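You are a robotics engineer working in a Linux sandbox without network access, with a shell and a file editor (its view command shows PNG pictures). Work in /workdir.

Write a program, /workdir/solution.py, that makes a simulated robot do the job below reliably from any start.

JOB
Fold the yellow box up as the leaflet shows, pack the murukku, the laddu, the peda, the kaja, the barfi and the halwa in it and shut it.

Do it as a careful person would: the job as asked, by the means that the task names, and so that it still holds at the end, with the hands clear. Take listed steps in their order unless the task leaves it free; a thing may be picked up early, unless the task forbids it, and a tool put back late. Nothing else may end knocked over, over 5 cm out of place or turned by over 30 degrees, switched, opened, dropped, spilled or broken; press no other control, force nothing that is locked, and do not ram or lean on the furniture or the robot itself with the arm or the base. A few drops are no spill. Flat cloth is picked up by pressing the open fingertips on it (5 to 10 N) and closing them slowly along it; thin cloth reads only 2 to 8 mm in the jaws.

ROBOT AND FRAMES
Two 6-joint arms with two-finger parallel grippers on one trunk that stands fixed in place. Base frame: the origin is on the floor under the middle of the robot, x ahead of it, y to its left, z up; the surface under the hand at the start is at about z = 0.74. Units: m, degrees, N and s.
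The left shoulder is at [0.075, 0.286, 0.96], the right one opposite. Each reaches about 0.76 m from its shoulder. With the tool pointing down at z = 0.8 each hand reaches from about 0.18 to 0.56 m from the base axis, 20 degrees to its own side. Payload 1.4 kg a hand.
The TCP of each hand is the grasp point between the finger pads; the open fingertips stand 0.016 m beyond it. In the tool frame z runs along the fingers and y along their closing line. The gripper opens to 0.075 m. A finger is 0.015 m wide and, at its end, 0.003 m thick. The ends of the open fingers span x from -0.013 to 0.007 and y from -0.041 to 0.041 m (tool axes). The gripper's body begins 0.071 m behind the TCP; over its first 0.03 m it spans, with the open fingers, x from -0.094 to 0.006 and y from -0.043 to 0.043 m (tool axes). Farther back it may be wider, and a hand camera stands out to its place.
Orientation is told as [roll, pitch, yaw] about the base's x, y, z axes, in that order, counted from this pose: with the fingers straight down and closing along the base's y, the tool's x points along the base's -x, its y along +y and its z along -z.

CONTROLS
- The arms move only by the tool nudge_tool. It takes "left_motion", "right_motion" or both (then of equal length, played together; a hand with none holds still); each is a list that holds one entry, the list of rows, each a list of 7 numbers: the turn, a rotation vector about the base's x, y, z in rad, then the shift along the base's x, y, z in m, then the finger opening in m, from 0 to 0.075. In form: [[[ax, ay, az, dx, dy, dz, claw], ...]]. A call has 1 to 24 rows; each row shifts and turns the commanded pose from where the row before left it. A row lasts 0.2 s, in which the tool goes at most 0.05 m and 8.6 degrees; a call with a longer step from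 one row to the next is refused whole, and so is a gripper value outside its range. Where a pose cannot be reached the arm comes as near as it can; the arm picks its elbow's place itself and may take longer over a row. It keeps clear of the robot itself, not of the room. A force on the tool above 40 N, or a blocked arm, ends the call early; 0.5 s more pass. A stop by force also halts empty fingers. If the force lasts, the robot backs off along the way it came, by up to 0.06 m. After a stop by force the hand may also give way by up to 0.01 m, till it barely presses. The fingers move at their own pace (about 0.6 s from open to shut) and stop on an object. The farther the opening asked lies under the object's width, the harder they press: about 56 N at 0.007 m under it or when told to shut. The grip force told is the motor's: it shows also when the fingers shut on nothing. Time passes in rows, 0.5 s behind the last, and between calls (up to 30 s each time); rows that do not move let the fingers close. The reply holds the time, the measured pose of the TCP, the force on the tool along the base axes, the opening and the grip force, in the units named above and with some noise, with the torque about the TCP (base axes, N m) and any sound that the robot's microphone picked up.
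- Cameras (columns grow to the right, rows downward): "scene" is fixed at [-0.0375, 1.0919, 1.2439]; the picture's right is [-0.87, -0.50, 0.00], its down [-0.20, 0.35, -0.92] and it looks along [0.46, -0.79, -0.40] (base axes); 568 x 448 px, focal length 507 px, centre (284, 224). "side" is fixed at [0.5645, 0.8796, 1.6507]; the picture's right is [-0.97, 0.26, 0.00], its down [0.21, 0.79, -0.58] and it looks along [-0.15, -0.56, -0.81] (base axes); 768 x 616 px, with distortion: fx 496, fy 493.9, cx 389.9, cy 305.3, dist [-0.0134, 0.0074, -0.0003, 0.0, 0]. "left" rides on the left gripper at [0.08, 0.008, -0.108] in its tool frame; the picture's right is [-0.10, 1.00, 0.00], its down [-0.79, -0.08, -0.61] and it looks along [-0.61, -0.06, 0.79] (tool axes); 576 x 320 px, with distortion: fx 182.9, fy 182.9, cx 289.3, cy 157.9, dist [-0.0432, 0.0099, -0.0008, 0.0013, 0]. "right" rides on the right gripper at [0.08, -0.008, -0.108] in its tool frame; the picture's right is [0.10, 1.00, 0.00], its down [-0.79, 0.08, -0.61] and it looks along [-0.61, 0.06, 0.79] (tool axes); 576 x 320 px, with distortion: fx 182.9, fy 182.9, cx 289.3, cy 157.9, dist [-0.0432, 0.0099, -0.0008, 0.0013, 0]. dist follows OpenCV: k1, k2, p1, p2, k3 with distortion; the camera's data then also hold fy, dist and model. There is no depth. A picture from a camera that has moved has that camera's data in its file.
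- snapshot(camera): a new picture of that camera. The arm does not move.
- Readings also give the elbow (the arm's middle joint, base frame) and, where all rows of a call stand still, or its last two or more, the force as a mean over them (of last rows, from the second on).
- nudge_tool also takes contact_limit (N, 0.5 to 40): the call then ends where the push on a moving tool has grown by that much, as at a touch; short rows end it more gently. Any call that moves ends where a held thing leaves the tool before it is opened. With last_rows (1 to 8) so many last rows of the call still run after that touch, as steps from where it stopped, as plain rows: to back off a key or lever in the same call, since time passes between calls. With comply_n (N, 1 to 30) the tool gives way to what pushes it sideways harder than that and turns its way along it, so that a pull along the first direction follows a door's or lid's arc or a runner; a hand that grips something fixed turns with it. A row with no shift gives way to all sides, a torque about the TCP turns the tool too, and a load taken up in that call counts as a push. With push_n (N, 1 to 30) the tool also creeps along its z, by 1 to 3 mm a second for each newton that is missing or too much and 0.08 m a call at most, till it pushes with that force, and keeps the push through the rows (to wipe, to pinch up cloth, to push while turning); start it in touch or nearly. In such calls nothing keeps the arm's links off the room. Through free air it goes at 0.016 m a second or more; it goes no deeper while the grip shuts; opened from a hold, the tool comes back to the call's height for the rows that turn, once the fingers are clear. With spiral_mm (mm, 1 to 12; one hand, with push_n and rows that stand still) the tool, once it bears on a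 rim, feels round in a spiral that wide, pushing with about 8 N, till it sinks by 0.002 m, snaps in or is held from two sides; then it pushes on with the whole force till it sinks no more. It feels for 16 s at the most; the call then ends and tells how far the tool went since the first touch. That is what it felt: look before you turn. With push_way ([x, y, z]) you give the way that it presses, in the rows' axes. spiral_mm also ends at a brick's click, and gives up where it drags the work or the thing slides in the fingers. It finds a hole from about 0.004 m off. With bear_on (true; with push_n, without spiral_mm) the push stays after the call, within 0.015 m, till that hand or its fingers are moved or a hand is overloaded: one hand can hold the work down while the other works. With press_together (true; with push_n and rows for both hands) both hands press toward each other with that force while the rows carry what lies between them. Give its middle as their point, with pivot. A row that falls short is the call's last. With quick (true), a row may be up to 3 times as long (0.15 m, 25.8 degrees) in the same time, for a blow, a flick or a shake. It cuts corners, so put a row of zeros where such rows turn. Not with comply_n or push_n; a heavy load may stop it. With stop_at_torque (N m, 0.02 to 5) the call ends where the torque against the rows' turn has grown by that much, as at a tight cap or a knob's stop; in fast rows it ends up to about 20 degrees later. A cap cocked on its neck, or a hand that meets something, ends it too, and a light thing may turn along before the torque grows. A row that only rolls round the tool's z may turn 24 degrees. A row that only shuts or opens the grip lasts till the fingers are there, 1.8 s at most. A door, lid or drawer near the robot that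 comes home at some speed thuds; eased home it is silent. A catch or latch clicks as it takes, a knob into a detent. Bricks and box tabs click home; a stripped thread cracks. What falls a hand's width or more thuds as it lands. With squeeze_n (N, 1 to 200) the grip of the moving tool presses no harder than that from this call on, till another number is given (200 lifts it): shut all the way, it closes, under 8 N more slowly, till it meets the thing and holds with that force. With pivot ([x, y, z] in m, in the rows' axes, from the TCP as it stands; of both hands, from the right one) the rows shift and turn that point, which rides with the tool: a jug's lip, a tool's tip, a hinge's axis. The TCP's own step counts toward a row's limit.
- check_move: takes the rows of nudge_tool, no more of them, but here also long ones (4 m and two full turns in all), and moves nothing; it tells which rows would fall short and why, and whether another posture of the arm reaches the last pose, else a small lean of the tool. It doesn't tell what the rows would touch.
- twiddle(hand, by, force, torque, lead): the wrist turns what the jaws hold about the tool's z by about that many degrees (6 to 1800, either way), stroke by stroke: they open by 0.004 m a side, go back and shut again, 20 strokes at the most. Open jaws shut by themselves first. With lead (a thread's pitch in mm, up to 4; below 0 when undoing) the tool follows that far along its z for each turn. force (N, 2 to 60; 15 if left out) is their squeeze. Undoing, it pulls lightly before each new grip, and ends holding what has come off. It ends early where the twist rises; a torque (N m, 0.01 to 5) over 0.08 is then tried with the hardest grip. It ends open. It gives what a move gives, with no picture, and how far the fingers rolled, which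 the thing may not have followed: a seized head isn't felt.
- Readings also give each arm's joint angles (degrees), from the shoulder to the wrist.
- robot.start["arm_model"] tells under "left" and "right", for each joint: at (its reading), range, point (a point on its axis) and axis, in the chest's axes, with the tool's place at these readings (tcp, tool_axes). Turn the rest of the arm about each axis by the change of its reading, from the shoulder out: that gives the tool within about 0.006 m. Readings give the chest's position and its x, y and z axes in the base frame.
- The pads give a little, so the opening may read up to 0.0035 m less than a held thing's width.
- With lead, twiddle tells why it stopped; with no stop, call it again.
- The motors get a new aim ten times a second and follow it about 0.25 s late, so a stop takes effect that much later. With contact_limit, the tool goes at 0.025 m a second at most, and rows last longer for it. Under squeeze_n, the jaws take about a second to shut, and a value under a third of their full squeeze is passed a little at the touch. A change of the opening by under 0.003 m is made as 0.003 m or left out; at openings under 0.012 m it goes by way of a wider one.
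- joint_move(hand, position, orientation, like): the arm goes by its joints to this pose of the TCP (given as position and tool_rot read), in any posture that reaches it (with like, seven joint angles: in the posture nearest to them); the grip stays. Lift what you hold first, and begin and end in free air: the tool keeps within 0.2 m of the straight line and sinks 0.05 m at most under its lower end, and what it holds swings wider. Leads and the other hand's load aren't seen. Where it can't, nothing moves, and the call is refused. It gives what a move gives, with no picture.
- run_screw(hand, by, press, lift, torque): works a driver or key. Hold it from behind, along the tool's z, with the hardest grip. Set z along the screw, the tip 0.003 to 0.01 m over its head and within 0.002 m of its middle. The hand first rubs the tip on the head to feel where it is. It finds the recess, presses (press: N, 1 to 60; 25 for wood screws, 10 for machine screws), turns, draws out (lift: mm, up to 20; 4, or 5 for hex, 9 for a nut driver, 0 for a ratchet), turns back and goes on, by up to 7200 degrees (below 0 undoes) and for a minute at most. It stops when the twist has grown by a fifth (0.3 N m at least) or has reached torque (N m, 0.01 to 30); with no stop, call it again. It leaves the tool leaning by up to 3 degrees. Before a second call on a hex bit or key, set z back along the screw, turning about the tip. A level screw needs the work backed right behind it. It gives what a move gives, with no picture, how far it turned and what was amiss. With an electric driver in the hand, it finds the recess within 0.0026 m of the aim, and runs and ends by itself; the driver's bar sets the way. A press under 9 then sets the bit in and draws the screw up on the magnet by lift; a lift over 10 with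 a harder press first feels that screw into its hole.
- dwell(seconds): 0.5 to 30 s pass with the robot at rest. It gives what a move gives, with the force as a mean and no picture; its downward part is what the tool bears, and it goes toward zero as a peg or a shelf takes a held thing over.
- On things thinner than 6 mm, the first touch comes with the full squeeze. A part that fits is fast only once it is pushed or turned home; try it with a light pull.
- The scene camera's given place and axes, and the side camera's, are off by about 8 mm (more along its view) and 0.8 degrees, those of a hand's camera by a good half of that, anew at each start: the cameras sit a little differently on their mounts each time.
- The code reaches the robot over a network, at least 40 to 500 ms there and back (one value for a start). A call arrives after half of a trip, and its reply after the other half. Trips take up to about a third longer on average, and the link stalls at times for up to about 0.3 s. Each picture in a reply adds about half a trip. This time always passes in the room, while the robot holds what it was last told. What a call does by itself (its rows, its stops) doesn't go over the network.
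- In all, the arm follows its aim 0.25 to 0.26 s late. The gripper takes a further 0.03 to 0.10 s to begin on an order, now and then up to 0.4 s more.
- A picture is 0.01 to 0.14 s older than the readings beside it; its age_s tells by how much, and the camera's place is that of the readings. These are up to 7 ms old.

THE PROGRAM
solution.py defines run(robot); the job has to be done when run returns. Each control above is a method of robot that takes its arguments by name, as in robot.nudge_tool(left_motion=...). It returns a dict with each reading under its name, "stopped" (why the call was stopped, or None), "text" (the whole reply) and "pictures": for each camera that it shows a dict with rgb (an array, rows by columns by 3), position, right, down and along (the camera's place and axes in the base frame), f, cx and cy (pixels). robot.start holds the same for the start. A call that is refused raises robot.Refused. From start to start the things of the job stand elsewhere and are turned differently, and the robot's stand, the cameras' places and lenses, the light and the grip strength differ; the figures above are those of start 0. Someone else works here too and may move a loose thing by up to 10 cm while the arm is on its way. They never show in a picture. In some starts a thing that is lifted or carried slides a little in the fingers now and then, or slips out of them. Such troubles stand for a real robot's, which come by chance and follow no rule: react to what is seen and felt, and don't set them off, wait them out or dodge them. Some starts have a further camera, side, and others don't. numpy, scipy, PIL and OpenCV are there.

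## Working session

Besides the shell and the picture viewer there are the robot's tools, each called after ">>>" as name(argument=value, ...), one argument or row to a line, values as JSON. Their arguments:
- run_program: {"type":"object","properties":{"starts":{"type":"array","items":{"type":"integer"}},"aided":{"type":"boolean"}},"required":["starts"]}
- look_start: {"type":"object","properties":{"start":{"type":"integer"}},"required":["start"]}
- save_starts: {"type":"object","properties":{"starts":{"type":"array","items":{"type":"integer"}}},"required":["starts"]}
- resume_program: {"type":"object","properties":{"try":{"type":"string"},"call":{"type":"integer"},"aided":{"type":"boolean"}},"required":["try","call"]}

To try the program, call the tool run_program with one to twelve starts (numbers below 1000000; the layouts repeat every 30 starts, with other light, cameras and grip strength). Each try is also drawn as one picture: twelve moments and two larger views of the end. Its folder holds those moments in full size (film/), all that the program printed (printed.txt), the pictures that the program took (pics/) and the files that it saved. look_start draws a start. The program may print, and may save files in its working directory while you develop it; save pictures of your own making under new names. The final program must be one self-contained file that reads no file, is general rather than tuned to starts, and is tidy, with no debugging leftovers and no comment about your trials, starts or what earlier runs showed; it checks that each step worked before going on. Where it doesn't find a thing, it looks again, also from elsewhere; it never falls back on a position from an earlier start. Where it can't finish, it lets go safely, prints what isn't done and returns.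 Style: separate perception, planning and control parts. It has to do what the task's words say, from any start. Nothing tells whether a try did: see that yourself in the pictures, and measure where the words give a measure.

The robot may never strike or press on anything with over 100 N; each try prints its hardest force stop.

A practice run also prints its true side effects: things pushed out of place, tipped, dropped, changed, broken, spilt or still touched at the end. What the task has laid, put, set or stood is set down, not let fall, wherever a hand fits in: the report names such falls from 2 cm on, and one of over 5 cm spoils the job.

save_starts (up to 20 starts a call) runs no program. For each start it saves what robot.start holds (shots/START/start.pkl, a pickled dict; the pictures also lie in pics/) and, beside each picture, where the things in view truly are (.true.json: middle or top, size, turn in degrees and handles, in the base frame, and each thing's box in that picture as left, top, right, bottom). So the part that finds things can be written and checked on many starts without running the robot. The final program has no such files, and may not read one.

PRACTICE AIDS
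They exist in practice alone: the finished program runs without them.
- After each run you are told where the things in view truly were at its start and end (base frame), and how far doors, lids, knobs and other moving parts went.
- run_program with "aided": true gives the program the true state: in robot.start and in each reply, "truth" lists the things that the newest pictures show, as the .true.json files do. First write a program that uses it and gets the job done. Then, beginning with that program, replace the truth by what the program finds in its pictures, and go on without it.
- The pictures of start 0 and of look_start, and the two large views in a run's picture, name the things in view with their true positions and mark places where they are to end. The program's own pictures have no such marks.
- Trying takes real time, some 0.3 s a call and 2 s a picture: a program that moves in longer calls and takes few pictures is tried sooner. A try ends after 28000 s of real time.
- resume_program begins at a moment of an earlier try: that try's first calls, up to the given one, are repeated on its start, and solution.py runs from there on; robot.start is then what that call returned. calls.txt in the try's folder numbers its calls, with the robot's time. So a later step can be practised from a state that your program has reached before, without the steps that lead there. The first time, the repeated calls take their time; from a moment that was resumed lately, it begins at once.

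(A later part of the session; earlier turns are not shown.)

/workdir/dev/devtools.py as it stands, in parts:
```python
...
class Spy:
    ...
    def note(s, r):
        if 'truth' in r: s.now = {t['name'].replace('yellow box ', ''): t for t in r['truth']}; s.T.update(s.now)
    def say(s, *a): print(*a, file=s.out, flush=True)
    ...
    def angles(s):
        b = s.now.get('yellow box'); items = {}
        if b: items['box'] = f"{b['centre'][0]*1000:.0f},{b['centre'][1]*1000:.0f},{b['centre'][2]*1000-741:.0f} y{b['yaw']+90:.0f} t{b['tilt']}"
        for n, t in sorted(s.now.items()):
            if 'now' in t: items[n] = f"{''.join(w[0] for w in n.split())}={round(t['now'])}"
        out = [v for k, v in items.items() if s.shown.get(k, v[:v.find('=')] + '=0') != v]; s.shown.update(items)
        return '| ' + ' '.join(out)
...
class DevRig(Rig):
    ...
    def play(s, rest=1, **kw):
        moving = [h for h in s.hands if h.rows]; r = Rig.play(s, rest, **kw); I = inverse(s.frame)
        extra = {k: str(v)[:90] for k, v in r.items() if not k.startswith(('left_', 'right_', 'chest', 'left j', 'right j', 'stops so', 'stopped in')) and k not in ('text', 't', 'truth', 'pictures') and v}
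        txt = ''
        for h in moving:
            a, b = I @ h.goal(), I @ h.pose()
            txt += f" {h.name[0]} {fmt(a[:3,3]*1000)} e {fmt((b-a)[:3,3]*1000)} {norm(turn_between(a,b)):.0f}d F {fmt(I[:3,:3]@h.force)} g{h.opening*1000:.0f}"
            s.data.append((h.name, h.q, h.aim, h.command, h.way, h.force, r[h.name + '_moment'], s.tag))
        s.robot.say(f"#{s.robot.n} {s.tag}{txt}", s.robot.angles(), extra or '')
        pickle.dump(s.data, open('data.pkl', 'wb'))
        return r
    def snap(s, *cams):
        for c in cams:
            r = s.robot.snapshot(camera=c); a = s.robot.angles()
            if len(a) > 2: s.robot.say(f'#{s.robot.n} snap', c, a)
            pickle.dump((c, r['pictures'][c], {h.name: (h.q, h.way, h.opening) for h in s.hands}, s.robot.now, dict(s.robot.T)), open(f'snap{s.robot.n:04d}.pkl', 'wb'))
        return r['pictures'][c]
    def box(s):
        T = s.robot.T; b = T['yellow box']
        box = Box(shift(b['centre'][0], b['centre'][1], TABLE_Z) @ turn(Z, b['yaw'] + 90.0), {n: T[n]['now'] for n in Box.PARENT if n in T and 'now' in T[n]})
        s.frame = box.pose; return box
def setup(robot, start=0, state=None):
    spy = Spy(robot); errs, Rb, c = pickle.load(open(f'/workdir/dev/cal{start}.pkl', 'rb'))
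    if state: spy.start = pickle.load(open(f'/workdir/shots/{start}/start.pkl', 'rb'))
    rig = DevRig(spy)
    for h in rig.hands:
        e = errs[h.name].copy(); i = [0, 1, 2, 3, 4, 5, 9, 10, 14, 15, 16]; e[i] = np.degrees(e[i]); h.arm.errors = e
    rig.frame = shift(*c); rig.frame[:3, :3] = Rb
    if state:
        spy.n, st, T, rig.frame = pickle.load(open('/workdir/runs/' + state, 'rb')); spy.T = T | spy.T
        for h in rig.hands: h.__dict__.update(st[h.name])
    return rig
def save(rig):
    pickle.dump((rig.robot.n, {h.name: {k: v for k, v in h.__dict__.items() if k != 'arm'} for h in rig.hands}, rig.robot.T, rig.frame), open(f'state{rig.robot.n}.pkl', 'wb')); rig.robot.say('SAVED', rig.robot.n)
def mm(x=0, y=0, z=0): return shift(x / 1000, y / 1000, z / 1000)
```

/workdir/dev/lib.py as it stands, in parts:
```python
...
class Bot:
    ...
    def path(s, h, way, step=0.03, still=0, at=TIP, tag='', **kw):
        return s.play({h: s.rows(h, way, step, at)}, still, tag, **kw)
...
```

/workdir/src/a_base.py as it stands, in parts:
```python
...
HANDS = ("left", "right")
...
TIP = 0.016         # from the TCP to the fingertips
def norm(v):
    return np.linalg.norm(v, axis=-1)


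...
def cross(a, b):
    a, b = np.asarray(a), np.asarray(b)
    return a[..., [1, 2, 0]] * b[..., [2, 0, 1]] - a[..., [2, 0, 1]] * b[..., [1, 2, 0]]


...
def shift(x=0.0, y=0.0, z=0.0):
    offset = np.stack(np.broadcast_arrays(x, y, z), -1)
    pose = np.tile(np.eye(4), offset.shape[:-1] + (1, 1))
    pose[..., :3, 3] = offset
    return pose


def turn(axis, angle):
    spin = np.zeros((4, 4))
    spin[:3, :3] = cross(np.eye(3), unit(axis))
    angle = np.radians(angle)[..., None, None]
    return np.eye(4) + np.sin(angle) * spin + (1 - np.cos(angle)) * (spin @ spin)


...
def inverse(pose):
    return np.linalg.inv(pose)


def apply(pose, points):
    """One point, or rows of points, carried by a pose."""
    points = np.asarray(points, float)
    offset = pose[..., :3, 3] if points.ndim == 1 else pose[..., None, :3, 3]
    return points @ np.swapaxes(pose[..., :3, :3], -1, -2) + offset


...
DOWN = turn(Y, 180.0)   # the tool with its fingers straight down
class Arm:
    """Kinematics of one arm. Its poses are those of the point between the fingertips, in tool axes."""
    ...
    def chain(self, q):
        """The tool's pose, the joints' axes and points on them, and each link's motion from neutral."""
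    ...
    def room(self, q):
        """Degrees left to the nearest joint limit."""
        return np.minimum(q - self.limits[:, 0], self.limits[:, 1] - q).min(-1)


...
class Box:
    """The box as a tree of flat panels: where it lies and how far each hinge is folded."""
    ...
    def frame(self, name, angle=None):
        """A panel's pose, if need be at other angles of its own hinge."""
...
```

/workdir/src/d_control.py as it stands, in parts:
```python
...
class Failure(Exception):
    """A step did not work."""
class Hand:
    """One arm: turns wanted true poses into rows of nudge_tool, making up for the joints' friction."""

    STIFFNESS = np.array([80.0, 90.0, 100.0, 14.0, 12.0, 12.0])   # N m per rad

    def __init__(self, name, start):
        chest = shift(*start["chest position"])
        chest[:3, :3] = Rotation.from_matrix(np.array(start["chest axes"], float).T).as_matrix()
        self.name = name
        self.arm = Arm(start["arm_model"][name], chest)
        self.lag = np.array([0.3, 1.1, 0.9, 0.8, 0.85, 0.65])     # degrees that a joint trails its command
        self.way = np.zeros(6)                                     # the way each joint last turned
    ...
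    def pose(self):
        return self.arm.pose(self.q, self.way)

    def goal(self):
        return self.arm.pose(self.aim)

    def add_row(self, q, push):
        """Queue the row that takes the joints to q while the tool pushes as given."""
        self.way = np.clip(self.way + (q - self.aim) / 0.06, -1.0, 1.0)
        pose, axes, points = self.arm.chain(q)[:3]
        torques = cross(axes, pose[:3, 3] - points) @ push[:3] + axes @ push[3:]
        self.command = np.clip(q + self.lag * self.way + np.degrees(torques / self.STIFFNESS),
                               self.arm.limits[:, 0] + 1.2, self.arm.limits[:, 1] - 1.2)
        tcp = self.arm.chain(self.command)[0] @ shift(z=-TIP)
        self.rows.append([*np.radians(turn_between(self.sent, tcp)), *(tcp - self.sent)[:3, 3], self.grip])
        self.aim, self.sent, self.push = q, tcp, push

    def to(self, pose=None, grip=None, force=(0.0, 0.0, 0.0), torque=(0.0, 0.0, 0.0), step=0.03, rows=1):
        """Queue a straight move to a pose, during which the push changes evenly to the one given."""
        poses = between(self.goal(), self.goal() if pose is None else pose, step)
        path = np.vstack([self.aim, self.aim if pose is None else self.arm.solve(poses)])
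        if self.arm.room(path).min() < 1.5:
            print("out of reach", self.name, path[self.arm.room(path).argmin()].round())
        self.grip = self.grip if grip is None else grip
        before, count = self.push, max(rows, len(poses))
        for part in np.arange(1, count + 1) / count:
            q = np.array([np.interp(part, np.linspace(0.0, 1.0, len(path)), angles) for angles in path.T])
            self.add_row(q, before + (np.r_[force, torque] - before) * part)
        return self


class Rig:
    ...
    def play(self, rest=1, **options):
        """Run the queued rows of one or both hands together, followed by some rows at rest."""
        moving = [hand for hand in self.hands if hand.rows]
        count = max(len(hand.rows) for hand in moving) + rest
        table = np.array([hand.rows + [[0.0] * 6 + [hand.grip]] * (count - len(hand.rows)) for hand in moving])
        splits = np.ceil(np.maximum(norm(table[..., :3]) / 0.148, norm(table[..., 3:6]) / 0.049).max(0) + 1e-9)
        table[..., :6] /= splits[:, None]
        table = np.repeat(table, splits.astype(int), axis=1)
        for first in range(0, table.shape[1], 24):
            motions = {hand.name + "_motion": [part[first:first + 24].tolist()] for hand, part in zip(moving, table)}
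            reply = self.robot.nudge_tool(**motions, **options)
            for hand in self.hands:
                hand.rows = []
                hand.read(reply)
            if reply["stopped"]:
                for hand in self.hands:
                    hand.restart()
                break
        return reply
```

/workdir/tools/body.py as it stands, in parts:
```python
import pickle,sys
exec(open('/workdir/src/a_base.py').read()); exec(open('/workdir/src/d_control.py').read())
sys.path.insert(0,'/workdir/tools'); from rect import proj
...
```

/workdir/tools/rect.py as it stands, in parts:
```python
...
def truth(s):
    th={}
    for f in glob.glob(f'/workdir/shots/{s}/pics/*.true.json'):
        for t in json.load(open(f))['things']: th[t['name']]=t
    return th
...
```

View /workdir/view/a.png

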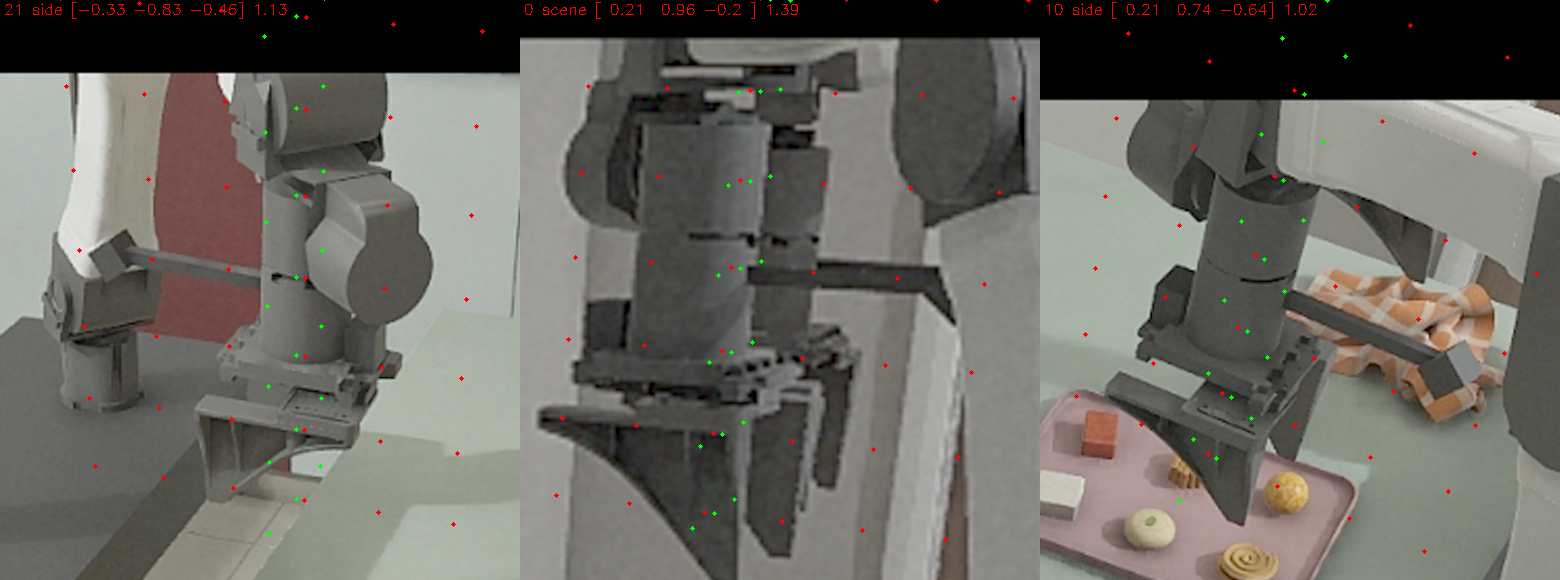

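```bash
cd /workdir && cat > tools/dry.py <<'E'
"""dry run of a dev solution against a perfect fake robot: shows reach problems and crashes"""
import sys,os,pickle,builtins
sys.path.insert(0,'/workdir/tools'); from rect import truth
S={}; exec(compile(open('/workdir/solution.py').read(),'/workdir/solution.py','exec'),S); np=S['np']; Rot=S['Rotation']
s=int(sys.argv[1]) if len(sys.argv)>1 else 9
class Fake:
    Refused=RuntimeError
    def __init__(f):
        f.start=pickle.load(open(f'/workdir/shots/{s}/start.pkl','rb')); f.n=0
        if 'state=' not in open('/workdir/solution.py').read().split('def run(robot)')[-1]: f.start['truth']=list(truth(s).values())
    def snapshot(f,camera): return {'pictures':{camera:{}}}
    def nudge_tool(f,**kw): f.n+=1; return {'stopped':None,'t':0,'left_moment':0,'right_moment':0,'fake':1}
read=S['Hand'].read
def rd(h,r):
    if 'fake' in r: h.q=h.aim; h.opening=h.grip
    else: read(h,r)
S['Hand'].read=rd
seen=[]; 
def pr(*a,**k):
    if 'file' in k: return builtins.print(*a,**k)
    if len(seen)<14 and (F.n,a[:2]) not in seen: seen.append((F.n,a[:2])); builtins.print(F.n,*a)
S['print']=pr
os.makedirs('/tmp/dry',exist_ok=True); os.chdir('/tmp/dry'); F=Fake(); S['run'](F); print('calls',F.n)
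E
cat > dev/steps.py <<'E'
def lean(fwd=0, left=0, yaw=0):
    """fingers point forward / to the left by these angles"""
    return turn(X, left) @ turn(Y, -fwd) @ turn(Z, yaw) @ DOWN
def go(rig, tag, **kw): rig.tag = tag; return rig.play(**kw)
def edge_lift(rig, W, A, s, u=-20, P=13, top=56, hold=20):
    F = rig.frame; D = lambda u, v, z: F[:3, :3] @ [u, v, z]
    a = lean(15, s * 8); w = lean(5, -s * 5)
    A.to(F @ mm(u, s * 10, 15) @ a, grip=0.0); W.to(F @ mm(u, s * 160, 90) @ w, grip=0.0).to(F @ mm(u, s * 158, 12) @ w, step=0.015); go(rig, 'over')
    A.to(F @ mm(u, s * 10, 3) @ a, step=0.004).to(force=-hold * Z, rows=4); W.to(F @ mm(u, s * 157, 0) @ w, step=0.004).to(force=-2 * Z, rows=2); go(rig, 'press')
    W.to(F @ mm(u, s * 152, 0) @ w, force=D(0, -s * 3, -2), rows=2).to(force=D(0, -s * P, -2), rows=4); A.to(force=D(0, s * P * 0.6, -hold), rows=6); go(rig, 'push'); rig.snap(A.name)
    for th in np.arange(4, top + 1, 4):
        c, n = np.cos(np.radians(th)), np.sin(np.radians(th)); t = 5.5 * min(1, th / 14); p = P * np.interp(th, [25, 56], [1, 0.75])
        f = D(0, -s * (p * c + t * n), t * c - p * n)
        W.to(F @ mm(u, s * (96.5 + 51.5 * c + 1.2 * n + 4), 1.5 + 51.5 * n - 1.2 * c) @ w, force=f); A.to(force=-0.6 * f * [1, 1, 0] - hold * Z)
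    go(rig, 'lift'); rig.snap(A.name)
    W.to(F @ mm(u, s * 140, 34) @ w, rows=3).to(F @ mm(u, s * 160, 30) @ w, rows=3); A.to(force=-hold * Z, rows=4); go(rig, 'let')
    w = lean(5, -s * 22)
    W.to(F @ mm(u, s * 158, 12) @ w, rows=3).to(F @ mm(u, s * 142, 12) @ w, rows=2)
    for th in np.arange(24, 109, 7):
        c, n = np.cos(np.radians(th)), np.sin(np.radians(th)); f = D(0, -s * n, c) * np.interp(th, [35, 55], [0, 7])
        W.to(F @ mm(u, s * (96.5 + 42 * c + 5.5 * n), 1.5 + 42 * n - 5.5 * c) @ w, force=f); A.to(force=-0.6 * f * [1, 1, 0] - hold * Z)
    go(rig, 'sweep'); rig.snap(A.name)
    W.to(F @ mm(u, s * 125, 42) @ w, rows=5).to(F @ mm(u, s * 220, 130) @ w); A.to(force=-8 * Z, rows=4); go(rig, 'let')
    A.to(rows=2).to(F @ mm(u, 0, 90) @ a); go(rig, 'up')
def pinch(rig, H, G, back=45, wide=0.03, tag=''):
    H.to(G @ mm(z=-back), grip=wide).to(G, step=0.012); go(rig, tag + 'at')
    H.to(grip=0.0, rows=4); go(rig, tag + 'pinch')
def release(rig, H, back=45, wide=0.04):
    H.to(rows=2).to(grip=wide, rows=4); go(rig, 'open'); H.to(H.goal() @ mm(z=-back), step=0.015); go(rig, 'off')
E
cat > tools/exp.sh <<'E'
#!/bin/bash
# exp.sh name [start] < body : builds a dev solution.py and dry-runs it
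cd /workdir; cat > dev/exp_$1.py; cat src/a_base.py src/d_control.py dev/devtools.py dev/steps.py dev/exp_$1.py > solution.py; python3 tools/dry.py $2
E
tools/exp.sh 6 <<'E'
def run(robot):
    rig = setup(robot, 9); L, R = rig.hands; F = rig.frame
    R.to(shift(0.33, -0.25, 0.95) @ DOWN); L.to(F @ mm(20, 0, 60) @ lean(10)).to(F @ mm(20, 0, 12) @ lean(10), step=0.015); go(rig, 'over'); rig.snap('left')
    L.to(F @ mm(20, 0, 3) @ lean(10), step=0.003).to(force=-7 * Z, rows=3); go(rig, 'press')
    G = shift(0.37, 0.145, 0.74); L.to(G @ mm(20, 0, 3) @ lean(10), force=-7 * Z, step=0.004); go(rig, 'slide')
    L.to(rows=3).to(G @ mm(20, 0, 60) @ lean(10), step=0.015); go(rig, 'up'); rig.box()
    edge_lift(rig, R, L, -1); rig.snap('left'); save(rig)
    box = rig.box(); F = box.pose
    G = box.frame('right side') @ mm(20, 0, 0) @ turn(Z, 10) @ turn(Y, -90) @ turn(Z, -90); rig.robot.say(G[:3, :3].round(2).tolist())
    pinch(rig, L, G)
    Hn = box.frame('left side', 0.0)
    for top in (20, 40, 60):
        for a in np.arange(top - 16, top + 1, 4): L.to(Hn @ turn(Y, a) @ inverse(Hn) @ G, force=-5 * Z)
        go(rig, f'tip{top}'); rig.snap('side')
    for a in np.arange(55, -1, -5): L.to(Hn @ turn(Y, a) @ inverse(Hn) @ G)
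    go(rig, 'back'); release(rig, L); rig.snap('side'); save(rig)
E
grep '\[\[' /tmp/dry/log.txt
```

```text
12 out of reach left [ 48. 107.  13. 153. 114.  88.]
14 out of reach left [ 46. 108.  13. 152. 115.  88.]
15 out of reach left [ 46. 108.  13. 152. 115.  88.]
17 out of reach left [ 45.  96.  13. 143. 114.  75.]
18 out of reach left [ 41.  83.  13. 135. 111.  61.]
19 out of reach left [ 35.  73.  13. 129. 107.  50.]
22 out of reach left [ 46. 108.  13. 152. 115.  88.]
23 out of reach left [ 49. 107.  13. 153. 113.  88.]
calls 24
[[-0.95, 0.0, -0.31], [-0.31, -0.0, 0.95], [0.0, 1.0, 0.0]]
```

```bash
cd /workdir && python3 - <<'E'
import re
s=open('dev/devtools.py').read()
s=s.replace("    def box(s):\n","    def box(s, **exp):\n").replace("        s.frame = box.pose; return box","""        for n in Box.PARENT:
            k = ''.join(w[0] for w in n.split())
            if k in exp and ('fake' in s.robot.last or n not in T): box.angles[n] = exp[k]
        s.frame = box.pose; return box""").replace("t['name'].replace('yellow box ', '')","t['name'].replace('yellow box ', '').replace('lid wing', 'wing')")
open('dev/devtools.py','w').write(s)
s=open('dev/exp_6.py').read()
s=s.replace("box = rig.box(); F","box = rig.box(rs=90); F")
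s=re.sub(r"    G = box.frame\('right side'\).*","    G = box.frame('right side') @ grasp(20, 0, 10)",s)
open('/tmp/e.py','w').write(s)
E
cat >> dev/steps.py <<'E'
def grasp(r, t, slant=0, flip=0):
    """in a flap's frame; slant>0: fingers point toward +y; flip=0: camera toward -y"""
    return mm(r, t, 0) @ turn(Z, -slant) @ np.array([[0, 0, -1, 0], [-1, 0, 0, 0], [0, 1, 0, 0], [0, 0, 0, 1.]]) @ turn(Z, 180. * flip)
E
tools/exp.sh 6 < /tmp/e.py
```

```text
calls 20
```

>>> run_program(
  starts=[9],
  aided=true,
)

```text
start 9: the program ran to its end; ended at 59 s after 32 calls; force stops 0; side effects: none; picture: runs/011_start9/film.png
truly, at the start (base frame, m): yellow box middle [0.363, 0.128, 0.741], turned -82.0 degrees; murukku middle [0.351, -0.092, 0.753], turned -106.0 degrees; yellow box inside top [0.364, 0.128, 0.743], turned -82.0 degrees; laddu middle [0.349, -0.181, 0.761], turned -99.0 degrees; peda middle [0.437, -0.093, 0.753], turned -92.0 degrees; kaja middle [0.435, -0.183, 0.753], turned -85.0 degrees; barfi middle [0.523, -0.095, 0.753], turned -78.0 degrees; halwa middle [0.521, -0.185, 0.754], turned -71.0 degrees; yellow box right front ear middle [0.267, -0.008, 0.741], turned to -0.0 degrees (shut 90.0, open 0.0); yellow box front wall middle [0.251, 0.113, 0.741], turned to -0.0 degrees (shut 90.0, open 0.0); yellow box wall top middle [0.223, 0.109, 0.741], turned to -0.0 degrees (shut 90.0, open 0.0); yellow box inner wall middle [0.195, 0.105, 0.741], turned to -0.0 degrees (shut 90.0, open 0.0); yellow box right side middle [0.379, 0.006, 0.741], turned to 0.0 degrees (shut 90.0, open 0.0); pink tray middle [0.436, -0.138, 0.747], turned -91.0 degrees; dishcloth middle [0.356, -0.447, 0.759], its own corners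 [[0.314, -0.424, 0.741], [0.311, -0.503, 0.747], [0.453, -0.494, 0.742], [0.5, -0.372, 0.741]], 27% lying open; yellow box left front ear middle [0.235, 0.234, 0.741], turned to -0.0 degrees (shut 90.0, open 0.0)
truly, at the end (base frame, m): yellow box middle [0.364, 0.13, 0.742], turned -83.0 degrees; murukku middle [0.351, -0.091, 0.753], turned -106.0 degrees; yellow box inside top [0.366, 0.13, 0.743], turned -83.0 degrees; laddu middle [0.349, -0.181, 0.761], turned -99.0 degrees; peda middle [0.437, -0.093, 0.753], turned -92.0 degrees; kaja middle [0.435, -0.183, 0.753], turned -85.0 degrees; barfi middle [0.523, -0.095, 0.753], turned -78.0 degrees; halwa middle [0.521, -0.185, 0.754], turned -71.0 degrees; yellow box right side middle [0.38, 0.009, 0.744], turned to 5.1 degrees (shut 90.0, open 0.0); pink tray middle [0.436, -0.138, 0.747], turned -91.0 degrees; yellow box right back ear middle [0.491, 0.023, 0.744], turned to 0.0 degrees (shut 90.0, open 0.0); yellow box right front ear middle [0.268, -0.006, 0.744], turned to 0.0 degrees (shut 90.0, open 0.0); yellow box back wall middle [0.476, 0.144, 0.742], turned to 0.0 degrees (shut 90.0, open 0.0); yellow box front wall middle [0.253, 0.115, 0.742], turned to 0.0 degrees (shut 90.0, open 0.0); yellow box wall top middle [0.224, 0.111, 0.742], turned to -0.0 degrees (shut 90.0, open 0.0); yellow box right lid wing middle [0.599, 0.047, 0.742], turned to 0.0 degrees (shut 90.0, open 0.0)
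truly, parts that move: yellow box right front ear turns from 90 (shut) to 0 (open) degrees: -0 at the start, -0 to -0 on the way, 0 at the end; yellow box front wall turns from 90 (shut) to 0 (open) degrees: -0 at the start, -0 to -0 on the way, 0 at the end; yellow box wall top turns from 90 (shut) to 0 (open) degrees: -0 at the start, -0 to -0 on the way, -0 at the end; yellow box inner wall turns from 90 (shut) to 0 (open) degrees: -0 at the start, -0 to -0 on the way, -0 at the end; yellow box right side turns from 90 (shut) to 0 (open) degrees: 0 at the start, 0 to 5.1 on the way, 5.1 at the end; yellow box left front ear turns from 90 (shut) to 0 (open) degrees: -0 at the start, -0 to -0 on the way, 0 at the end; yellow box back wall turns from 90 (shut) to 0 (open) degrees: -0 at the start, -0 to -0 on the way, 0 at the end; yellow box left side turns from 90 (shut) to 0 (open) degrees: 0 at the start, 0 to 0 on the way, 0 at the end
out of reach left [ 55. 106.  13. 148. 128.  85.]
out of reach left [ 55. 106.  13. 148. 128.  85.]
out of reach left [ 52. 107.  13. 147. 130.  85.]
out of reach left [ 52. 107.  13. 147. 130.  85.]
out of reach left [ 52. 104.  13. 144. 130.  82.]
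out of reach left [ 52. 101.  13. 142. 130.  79.]
out of reach left [ 52.  98.  13. 140. 129.  77.]
out of reach left [ 51.  96.  13. 137. 129.  74.]
out of reach left [ 51.  93.  13. 135. 128.  71.]
out of reach left [ 50.  90.  13. 133. 127.  69.]
out of reach left [ 49.  87.  13. 131. 127.  66.]
out of reach left [ 48.  84.  13. 129. 126.  63.]
out of reach left [ 47.  81.  13. 127. 125.  60.]
out of reach left [ 46.  78.  13. 125. 123.  58.]
out of reach left [ 45.  75.  13. 123. 122.  55.]
out of reach left [ 43.  63.  33. 111. 120.  52.]
out of reach left [ 41.  53.  47. 102. 119.  49.]
out of reach left [ 39.  45.  57.  95. 117.  46.]
out of reach left [ 40.  47.  55.  97. 117.  47.]
out of reach left [ 42.  57.  41. 106. 119.  50.]
out of reach left [ 44.  75.  13. 122. 122.  54.]
out of reach left [ 46.  78.  13. 125. 123.  58.]
out of reach left [ 48.  82.  13. 127. 125.  61.]
out of reach left [ 49.  85.  13. 130. 126.  65.]
out of reach left [ 50.  89.  13. 132. 127.  68.]
out of reach left [ 51.  93.  13. 135. 128.  71.]
out of reach left [ 51.  96.  13. 138. 129.  75.]
out of reach left [ 52. 100.  13. 141. 130.  78.]
out of reach left [ 52. 103.  13. 144. 130.  81.]
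out of reach left [ 52. 107.  13. 147. 130.  85.]
out of reach left [ 52. 107.  13. 147. 130.  85.]
out of reach left [ 52. 107.  13. 147. 130.  85.]
out of reach left [ 56. 105.  13. 148. 127.  85.]
```

```bash
cd /workdir && cat $(ls -d runs/* | tail -1)/log.txt
```

```text
#1 over l 20,0,12 e -2,1,-1 0d F 1,0,1 g75 r -82,-370,210 e -2,0,-2 0d F -3,1,-1 g75 | 363,128,0 y8 t0 
#3 press l 20,0,3 e -1,0,2 0d F -1,0,10 g75 |  
#4 slide l 29,14,3 e -14,-13,3 3d F -4,-3,13 g75 |  
#5 up l 29,14,60 e -3,-3,-3 1d F -0,-0,-1 g75 | 364,130,1 y7 t0 
#6 over l -20,-10,15 e -3,3,-3 1d F 1,-0,-0 g0 r -20,-158,12 e -1,-1,0 0d F 1,-0,0 g0 |  
#7 press l -20,-10,3 e -3,4,2 1d F -2,3,26 g0 r -20,-157,0 e 0,-1,2 0d F 1,-0,5 g0 | 364,130,0 y7 t0 
#8 push l -20,-10,3 e -4,2,2 0d F -1,10,26 g0 r -20,-152,0 e -1,5,4 1d F -1,-12,3 g0 |  
#10 lift l -20,-10,3 e -4,2,2 0d F -2,8,27 g0 r -20,-130,44 e -6,39,-6 6d F -1,-2,0 g0 | rs=5 
#12 let l -20,-10,3 e -3,4,2 1d F -2,4,27 g0 r -20,-160,30 e -6,3,-6 2d F 3,0,-0 g0 |  
#13 sweep l -20,-10,3 e -3,2,2 0d F -2,6,27 g0 r -20,-89,43 e -1,24,8 5d F -3,-1,-0 g0 |  
#15 let l -20,-10,3 e -2,3,3 0d F -3,3,17 g0 r -20,-220,130 e -2,-2,-5 1d F -1,-1,-1 g0 |  
#16 up l -20,0,90 e 1,-2,2 1d F -0,-0,-1 g0 | 364,130,1 y7 t0 
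SAVED 17
#19 at l -79,16,49 e 68,-65,14 60d F -1,1,-0 g30 |  
#20 pinch l -79,16,49 e 69,-64,14 60d F -1,2,1 g0 |  
#22 tip20 l -51,-22,80 e 47,-32,-12 41d F -2,1,-1 g0 |  
#24 tip40 l -13,-48,135 e 50,-16,33 27d F 0,-1,-1 g0 |  
#26 tip60 l -0,-8,187 e 46,-55,0 11d F 1,-1,-1 g0 |  {'left hand out of reach, approached as far as the arm can': 'row 1 (row 1: joint 4 at its end (1 is at the shoulder); short by 0.007 m and 0.0 degrees)'}
#29 back l -79,16,49 e 132,-83,60 65d F 2,-3,0 g0 |  
#30 open l -79,16,49 e 133,-84,61 65d F 2,-3,0 g40 |  
#31 off l -101,-1,62 e 132,-102,62 68d F 0,-0,-2 g40 |  
SAVED 32
```

```bash
cd /workdir && cat > tools/stiff.py <<'E'
import pickle,sys,glob
exec(open('/workdir/src/a_base.py').read()); exec(open('/workdir/src/d_control.py').read())
np.set_printoptions(precision=2,suppress=True,linewidth=200)
d=pickle.load(open('/workdir/shots/9/start.pkl','rb')); H={n:Hand(n,d) for n in HANDS}; T=[];D=[];Ns=[]
for run in sys.argv[1:]:
    for n,q,aim,cmd,way,F,M,tag in pickle.load(open(glob.glob(f'/workdir/runs/{run}*/data.pkl')[0],'rb')):
        P,A,Pt=H[n].arm.chain(q)[:3]; tau=-(cross(A,apply(P,[0,0,-TIP])-Pt)@F+A@M)
        if norm(F)>7: T.append(tau); D.append(cmd-q); Ns.append(n=='left')
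T=np.array(T);D=np.array(D); im=np.full((600,900,3),255,np.uint8)
for j in range(6):
    ox,oy=150+300*(j%3),150+300*(j//3); sx=140/abs(D[:,j]).max(); sy=140/abs(T[:,j]).max(); cv2.line(im,(ox-145,oy),(ox+145,oy),(0,0,0)); cv2.line(im,(ox,oy-145),(ox,oy+145),(0,0,0))
    for a,b,l in zip(D[:,j],T[:,j],Ns): cv2.circle(im,(int(ox+a*sx),int(oy-b*sy)),2,(255*l,0,255*(1-l)),-1)
    k=np.linalg.lstsq(np.c_[T[:,j],np.sign(T[:,j])],D[:,j],rcond=None)[0]
    cv2.putText(im,f'{abs(D[:,j]).max():.1f}deg {abs(T[:,j]).max():.1f}Nm K{57.3/k[0]:.0f} l{k[1]:.2f}',(ox-145,oy-135),0,0.45,(0,0,0))
cv2.imwrite('/workdir/view/a.png',im)
E
python3 tools/stiff.py 009 010 011
```

```text
(no output)
```

View /workdir/view/a.png

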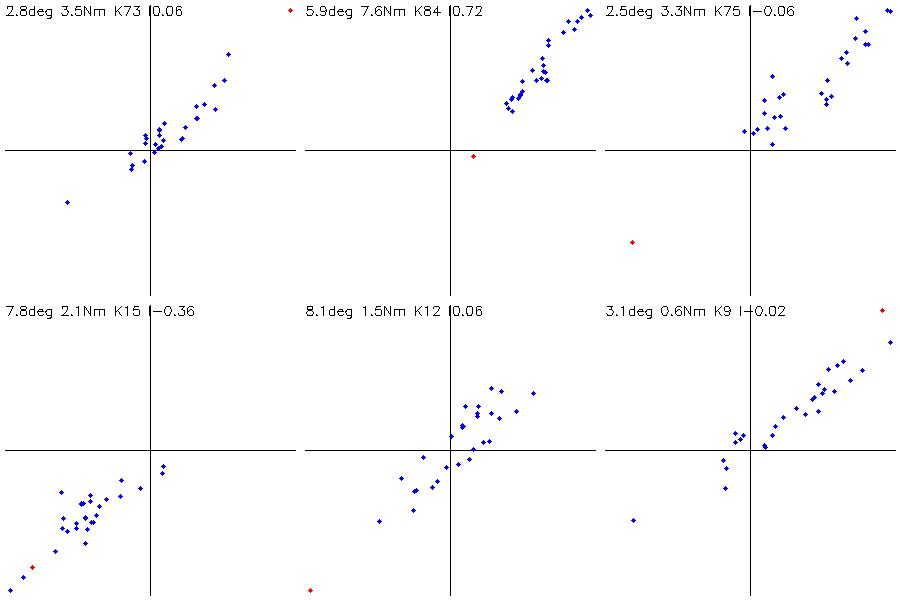

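```bash
cd /workdir && python3 - <<'E'
s=open('src/d_control.py').read()
s=s.replace("[80.0, 90.0, 100.0, 14.0, 12.0, 12.0])  ","[80.0, 85.0, 85.0, 14.0, 12.0, 10.0])   ")
s=s.replace("q + self.lag * self.way + np.degrees(torques / self.STIFFNESS),","q + self.lag * self.way + np.degrees(torques / self.STIFFNESS) + Arm.SAG * torques,")
s=s.replace("""            print("out of reach", self.name, path[self.arm.room(path).argmin()].round())""","""            raise Failure(f"out of reach {self.name} {path[self.arm.room(path).argmin()].round()}")""")
open('src/d_control.py','w').write(s)
s=open('dev/devtools.py').read()
s=s.replace("a, b = I @ h.goal(), I @ h.pose()","""P, A, Pt = h.arm.chain(h.q)[:3]; tau = cross(A, P[:3, 3] - Pt) @ h.force * (norm(h.force) > 5)
            a, b = I @ h.goal(), I @ h.arm.pose(h.q + Arm.SAG * tau, h.way)""").replace("={round(t['now'])}","={round(t['now'], 1 if 0.5 < abs(t['now']) < 25 else None)}")
open('dev/devtools.py','w').write(s)
s=open('dev/steps.py').read()
a=s.index('def edge_lift'); b=s.index('def pinch')
s=s[:a]+'''def edge_lift(rig, W, A, s, u=-20, P=14, hold=16):
    F = rig.frame; D = lambda u, v, z: F[:3, :3] @ [u, v, z]; name = 'left side' if s > 0 else 'right side'
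    a = lean(15, s * 8); w = lean(5, -s * 2)
    A.to(F @ mm(u, s * 10, 15) @ a, grip=0.0); W.to(F @ mm(u, s * 160, 90) @ w, grip=0.0).to(F @ mm(u, s * 158, 12) @ w, step=0.015); go(rig, 'over')
    A.to(F @ mm(u, s * 10, 3) @ a, step=0.004).to(force=-hold * Z, rows=4)
    for tops in ((8, 8, 12, 12, 17), (20, 20, 34), (20,)):
        W.to(F @ mm(u, s * 157, 0) @ w, step=0.004).to(force=-3 * Z, rows=2); go(rig, 'press'); rig.snap(A.name)
        if rig.box().angles[name] > 18: break
        W.to(F @ mm(u, s * 152, 0) @ w, force=D(0, -s * 4, -3), rows=2).to(force=D(0, -s * P, -4), rows=3); A.to(force=D(0, s * P * 0.4, -hold), rows=5); go(rig, 'push'); last = 0
        for top in tops:
            for th in np.linspace(last, top, int((top - last) / 4) + 2)[1:]:
                c, n = np.cos(np.radians(th)), np.sin(np.radians(th)); t = 5.5 * min(1, th / 14); f = D(0, -s * (P * c + t * n), t * c - P * n)
                W.to(F @ mm(u, s * (96.5 + 51.5 * c + 1.5 * n + 4), 1.5 + 51.5 * n - 1.5 * c) @ w, force=f)
            go(rig, f'lift{top}'); last = top
        W.to(F @ mm(u, s * 152, 2) @ w, force=D(0, -s * 4, 0), rows=4); A.to(force=-hold * Z, rows=4)
    w = lean(5, -s * 22); rig.frame = F
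    W.to(F @ mm(u, s * 158, 5) @ w, rows=3).to(F @ mm(u, s * 144, 5) @ w, rows=2)
    for th in np.arange(17, 109, 7):
        c, n = np.cos(np.radians(th)), np.sin(np.radians(th)); f = D(0, -s * n, c) * np.interp(th, [17, 40], [0, 7])
        W.to(F @ mm(u, s * (96.5 + 42 * c + 5.5 * n), 1.5 + 42 * n - 5.5 * c) @ w, force=f); A.to(force=-0.4 * f * [1, 1, 0] - hold * Z)
        if th in (45, 87): go(rig, f'sweep{th}')
    go(rig, 'sweep'); rig.snap(A.name)
    W.to(F @ mm(u, s * 125, 42) @ w, rows=5).to(F @ mm(u, s * 260, 150) @ w); A.to(force=-8 * Z, rows=4); go(rig, 'let')
    A.to(rows=2).to(F @ mm(u, 0, 90) @ a); go(rig, 'up')
'''+s[b:]
open('dev/steps.py','w').write(s)
s=open('dev/exp_6.py').read()
s=s.replace("L.to(G @ mm(20, 0, 3) @ lean(10), force=-7 * Z, step=0.004); go(rig, 'slide')","""L.to(G @ mm(20, 0, 3) @ lean(10), force=[1, 2, -3], torque=-0.1 * Z, step=0.004); go(rig, 'slide')
    L.to(force=[2, 4, -3], torque=-0.2 * Z, rows=2); go(rig, 'slide'); L.to(force=[3, 6, -3], torque=-0.3 * Z, rows=2); go(rig, 'slide')""").replace(".to(force=-7 * Z, rows=3)",".to(force=-3 * Z, rows=3)")
open('/tmp/e.py','w').write(s)
E
tools/exp.sh 7 < /tmp/e.py
```

```text
calls 35
```

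>>> run_program(
  starts=[9],
  aided=true,
)

```text
start 9: the program crashed; ended at 58 s after 33 calls; force stops 0; side effects: none; picture: runs/012_start9/film.png
truly, at the start (base frame, m): yellow box middle [0.363, 0.128, 0.741], turned -82.0 degrees; murukku middle [0.351, -0.092, 0.753], turned -106.0 degrees; yellow box inside top [0.364, 0.128, 0.743], turned -82.0 degrees; laddu middle [0.349, -0.181, 0.761], turned -99.0 degrees; peda middle [0.437, -0.093, 0.753], turned -92.0 degrees; kaja middle [0.435, -0.183, 0.753], turned -85.0 degrees; barfi middle [0.523, -0.095, 0.753], turned -78.0 degrees; halwa middle [0.521, -0.185, 0.754], turned -71.0 degrees; yellow box right front ear middle [0.267, -0.008, 0.741], turned to -0.0 degrees (shut 90.0, open 0.0); yellow box front wall middle [0.251, 0.113, 0.741], turned to -0.0 degrees (shut 90.0, open 0.0); yellow box wall top middle [0.223, 0.109, 0.741], turned to -0.0 degrees (shut 90.0, open 0.0); yellow box inner wall middle [0.195, 0.105, 0.741], turned to -0.0 degrees (shut 90.0, open 0.0); yellow box right side middle [0.379, 0.006, 0.741], turned to 0.0 degrees (shut 90.0, open 0.0); pink tray middle [0.436, -0.138, 0.747], turned -91.0 degrees; dishcloth middle [0.356, -0.447, 0.759], its own corners [[0.314, -0.424, 0.741], [0.311, -0.503, 0.747], [0.453, -0.494, 0.742], [0.5, -0.372, 0.741]], 27% lying open; yellow box left front ear middle [0.235, 0.234, 0.741], turned to -0.0 degrees (shut 90.0, open 0.0)
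truly, at the end (base frame, m): yellow box middle [0.374, 0.145, 0.742], turned -84.0 degrees; murukku middle [0.351, -0.092, 0.753], turned -106.0 degrees; yellow box inside top [0.376, 0.145, 0.743], turned -84.0 degrees; laddu middle [0.349, -0.181, 0.761], turned -99.0 degrees; peda middle [0.437, -0.093, 0.753], turned -92.0 degrees; kaja middle [0.435, -0.183, 0.753], turned -85.0 degrees; barfi middle [0.523, -0.095, 0.753], turned -78.0 degrees; halwa middle [0.521, -0.185, 0.754], turned -71.0 degrees; yellow box front wall middle [0.263, 0.132, 0.742], turned to 0.0 degrees (shut 90.0, open 0.0); pink tray middle [0.436, -0.138, 0.747], turned -91.0 degrees; yellow box wall top middle [0.234, 0.129, 0.742], turned to -0.0 degrees (shut 90.0, open 0.0); yellow box right side middle [0.388, 0.023, 0.742], turned to 1.0 degrees (shut 90.0, open 0.0); yellow box left side middle [0.361, 0.266, 0.742], turned to 0.0 degrees (shut 90.0, open 0.0); yellow box back wall middle [0.486, 0.157, 0.742], turned to 0.0 degrees (shut 90.0, open 0.0); yellow box inner wall middle [0.206, 0.126, 0.742], turned to -0.0 degrees (shut 90.0, open 0.0); yellow box right front ear middle [0.276, 0.011, 0.742], turned to 0.0 degrees (shut 90.0, open 0.0)
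truly, parts that move: yellow box right front ear turns from 90 (shut) to 0 (open) degrees: -0 at the start, -0 to -0 on the way, 0 at the end; yellow box front wall turns from 90 (shut) to 0 (open) degrees: -0 at the start, -0 to -0 on the way, 0 at the end; yellow box wall top turns from 90 (shut) to 0 (open) degrees: -0 at the start, -0 to -0 on the way, -0 at the end; yellow box inner wall turns from 90 (shut) to 0 (open) degrees: -0 at the start, -0 to -0 on the way, -0 at the end; yellow box right side turns from 90 (shut) to 0 (open) degrees: 0 at the start, 0 to 7.3 on the way, 1 at the end; yellow box left front ear turns from 90 (shut) to 0 (open) degrees: -0 at the start, -0 to -0 on the way, 0 at the end; yellow box back wall turns from 90 (shut) to 0 (open) degrees: -0 at the start, -0 to -0 on the way, 0 at the end; yellow box left side turns from 90 (shut) to 0 (open) degrees: 0 at the start, 0 to 0 on the way, 0 at the end
Traceback (most recent call last):
  File "solution.py", line 434, in run
    pinch(rig, L, G)
    ~~~~~^^^^^^^^^^^
  File "solution.py", line 417, in pinch
    H.to(G @ mm(z=-back), grip=wide).to(G, step=0.012); go(rig, tag + 'at')
    ~~~~^^^^^^^^^^^^^^^^^^^^^^^^^^^^
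  File "solution.py", line 287, in to
    raise Failure(f"out of reach {self.name} {path[self.arm.room(path).argmin()].round()}")
<run_path>.Failure: out of reach left [ 54. 108.  13. 151. 130.  87.]
```

```bash
cd /workdir && cat $(ls -d runs/* | tail -1)/log.txt
```

```text
#1 over l 20,0,12 e -2,1,-1 0d F 1,0,1 g75 r -82,-370,210 e -2,0,-2 0d F -3,1,-1 g75 | 363,128,0 y8 t0 
#3 press l 20,0,3 e -1,1,3 0d F -1,0,6 g75 |  
#4 slide l 29,14,3 e -8,-5,4 2d F -2,-1,7 g75 | 368,136,0 y7 t0 
#5 slide l 29,14,3 e -2,3,3 2d F -3,-1,8 g75 | 372,142,0 y7 t0 
#6 slide l 29,14,3 e 3,6,4 2d F -2,-1,11 g75 | 374,145,0 y6 t0 
#7 up l 29,14,60 e -1,3,-3 1d F -1,-0,-1 g75 | 374,145,1 y6 t0 
#8 over l -20,-10,15 e -4,2,-1 1d F 2,-2,-2 g0 r -20,-158,12 e 1,-3,1 0d F 1,-1,1 g0 |  
#9 press l -20,-10,3 e -3,3,4 1d F -2,4,24 g0 r -20,-157,0 e 3,-2,3 1d F 2,-1,8 g0 | 374,145,0 y6 t0 
#11 push l -20,-10,3 e -4,2,4 1d F -1,8,24 g0 r -20,-152,0 e -2,-0,3 1d F -0,-13,4 g0 |  
#12 lift8 r -20,-152,7 e -2,-0,-5 0d F 0,-13,-1 g0 |  {'right hand out of reach, approached as far as the arm can': 'row 1 (row 1: the arm would meet the other arm; short by 0.004 m and 0.0 degrees)'}
#13 lift8 r -20,-152,7 e -1,0,-5 0d F 0,-11,-0 g0 |  
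#14 lift12 r -20,-151,11 e -2,-1,-8 1d F -0,-13,-1 g0 |  {'right hand out of reach, approached as far as the arm can': 'row 1 (row 1: the arm would meet the other arm; short by 0.004 m and 0.0 degrees)'}
#15 lift12 r -20,-151,11 e -1,-1,-8 0d F 1,-12,-1 g0 |  
#16 lift17 r -20,-150,15 e -1,-2,-12 1d F 1,-13,-0 g0 |  {'right hand out of reach, approached as far as the arm can': 'row 1 (row 1: the arm would meet the other arm; short by 0.004 m and 0.0 degrees)'}
#17 press l -20,-10,3 e -2,2,4 0d F -1,2,24 g0 r -20,-157,0 e 2,5,3 1d F 0,1,11 g0 |  
#19 push l -20,-10,3 e -4,2,4 1d F -1,8,25 g0 r -20,-152,0 e -3,-0,3 1d F -2,-14,12 g0 |  
#20 lift20 r -20,-149,18 e -0,-2,-15 1d F 2,-12,-1 g0 |  
#21 lift20 r -20,-149,18 e -0,-2,-15 1d F 2,-12,-1 g0 |  
#22 lift34 r -20,-144,29 e -0,-7,-26 1d F 2,-11,-0 g0 |  
#23 press l -20,-10,3 e -3,2,4 0d F -2,3,25 g0 r -20,-157,0 e 2,6,2 4d F -0,2,11 g0 |  
#25 push l -20,-10,3 e -4,2,4 1d F -2,7,25 g0 r -20,-152,0 e -3,-0,3 3d F -3,-14,13 g0 |  
#26 lift20 r -20,-149,18 e -1,-2,-15 2d F 1,-13,2 g0 |  
#27 sweep45 l -20,-10,3 e -3,2,4 1d F -1,5,26 g0 r -20,-130,27 e 0,-21,-23 2d F -0,-8,-2 g0 | rs=1.5 
#28 sweep87 l -20,-10,3 e -3,2,4 1d F -1,6,26 g0 r -20,-104,43 e -2,-47,-34 7d F -2,-13,1 g0 | rs=7.3 
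#29 sweep l -20,-10,3 e -4,2,4 1d F -3,5,25 g0 r -20,-89,43 e -3,-63,-40 11d F -1,-16,3 g0 | rs=0 
#31 let l -20,-10,3 e -3,2,4 1d F -1,3,16 g0 r -20,-260,150 e 2,-10,-23 0d F -0,-0,-1 g0 | rs=1.0 
#32 up l -20,0,90 e -0,-3,1 0d F -0,-0,-0 g0 | 374,145,1 y6 t0 
SAVED 33
```

```bash
cd /workdir
python3 - <<'E'
s=open('dev/steps.py').read()
s=s.replace("a = lean(15, s * 8)","a = lean(10, s * 25)").replace("mm(u, s * 10,","mm(u, s * 0,")
open('dev/steps.py','w').write(s)
s=open('src/d_control.py').read()
s=s.replace("""                hand.read(reply)
""","""                hand.read(reply)
                if any(key.startswith(hand.name + " hand out of reach") for key in reply):
                    raise Failure(reply["text"][-300:])
""")
open('src/d_control.py','w').write(s)
s=open('dev/devtools.py').read()
s=s.replace("h.arm.errors = e\n","e[8] -= 0.003; h.arm.errors = e\n")
s+='''def guarded(f):
    def run(robot):
        try: f(robot)
        except Failure as e: print('FAIL', e)
    return run
'''
open('dev/devtools.py','w').write(s)
s=open('dev/exp_7.py').read()
s=s.replace("def run","@guarded\ndef run")
open('/tmp/e.py','w').write(s)
E
tools/exp.sh 7 < /tmp/e.py
```

```text
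calls 35
```

>>> run_program(
  starts=[9],
  aided=true,
)

```text
start 9: the program ran to its end; ended at 59 s after 33 calls; force stops 0; side effects: none; picture: runs/013_start9/film.png
truly, at the start (base frame, m): yellow box middle [0.363, 0.128, 0.741], turned -82.0 degrees; murukku middle [0.351, -0.092, 0.753], turned -106.0 degrees; yellow box inside top [0.364, 0.128, 0.743], turned -82.0 degrees; laddu middle [0.349, -0.181, 0.761], turned -99.0 degrees; peda middle [0.437, -0.093, 0.753], turned -92.0 degrees; kaja middle [0.435, -0.183, 0.753], turned -85.0 degrees; barfi middle [0.523, -0.095, 0.753], turned -78.0 degrees; halwa middle [0.521, -0.185, 0.754], turned -71.0 degrees; yellow box right front ear middle [0.267, -0.008, 0.741], turned to -0.0 degrees (shut 90.0, open 0.0); yellow box front wall middle [0.251, 0.113, 0.741], turned to -0.0 degrees (shut 90.0, open 0.0); yellow box wall top middle [0.223, 0.109, 0.741], turned to -0.0 degrees (shut 90.0, open 0.0); yellow box inner wall middle [0.195, 0.105, 0.741], turned to -0.0 degrees (shut 90.0, open 0.0); yellow box right side middle [0.379, 0.006, 0.741], turned to 0.0 degrees (shut 90.0, open 0.0); pink tray middle [0.436, -0.138, 0.747], turned -91.0 degrees; dishcloth middle [0.356, -0.447, 0.759], its own corners [[0.314, -0.424, 0.741], [0.311, -0.503, 0.747], [0.453, -0.494, 0.742], [0.5, -0.372, 0.741]], 27% lying open; yellow box left front ear middle [0.235, 0.234, 0.741], turned to -0.0 degrees (shut 90.0, open 0.0)
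truly, at the end (base frame, m): yellow box middle [0.374, 0.145, 0.742], turned -84.0 degrees; murukku middle [0.351, -0.092, 0.753], turned -106.0 degrees; yellow box inside top [0.376, 0.145, 0.743], turned -84.0 degrees; laddu middle [0.349, -0.181, 0.761], turned -99.0 degrees; peda middle [0.437, -0.093, 0.753], turned -92.0 degrees; kaja middle [0.435, -0.183, 0.753], turned -85.0 degrees; barfi middle [0.523, -0.095, 0.753], turned -78.0 degrees; halwa middle [0.521, -0.185, 0.754], turned -71.0 degrees; yellow box front wall middle [0.262, 0.134, 0.742], turned to 0.0 degrees (shut 90.0, open 0.0); yellow box wall top middle [0.233, 0.131, 0.742], turned to -0.0 degrees (shut 90.0, open 0.0); yellow box left side middle [0.361, 0.267, 0.742], turned to 0.0 degrees (shut 90.0, open 0.0); yellow box right side middle [0.387, 0.024, 0.743], turned to 3.9 degrees (shut 90.0, open 0.0); yellow box back wall middle [0.485, 0.157, 0.741], turned to -0.0 degrees (shut 90.0, open 0.0); pink tray middle [0.436, -0.138, 0.747], turned -91.0 degrees; yellow box inner wall middle [0.205, 0.128, 0.742], turned to -0.0 degrees (shut 90.0, open 0.0); yellow box left front ear middle [0.249, 0.255, 0.742], turned to 0.0 degrees (shut 90.0, open 0.0)
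truly, parts that move: yellow box right front ear turns from 90 (shut) to 0 (open) degrees: -0 at the start, -0 to -0 on the way, 0 at the end; yellow box front wall turns from 90 (shut) to 0 (open) degrees: -0 at the start, -0 to -0 on the way, 0 at the end; yellow box wall top turns from 90 (shut) to 0 (open) degrees: -0 at the start, -0 to -0 on the way, -0 at the end; yellow box inner wall turns from 90 (shut) to 0 (open) degrees: -0 at the start, -0 to -0 on the way, -0 at the end; yellow box right side turns from 90 (shut) to 0 (open) degrees: 0 at the start, 0 to 17.3 on the way, 3.9 at the end; yellow box left front ear turns from 90 (shut) to 0 (open) degrees: -0 at the start, -0 to -0 on the way, 0 at the end; yellow box back wall turns from 90 (shut) to 0 (open) degrees: -0 at the start, -0 to -0 on the way, -0 at the end; yellow box left side turns from 90 (shut) to 0 (open) degrees: 0 at the start, 0 to 0 on the way, 0 at the end
FAIL out of reach left [ 54. 106.  13. 149. 130.  85.]
```

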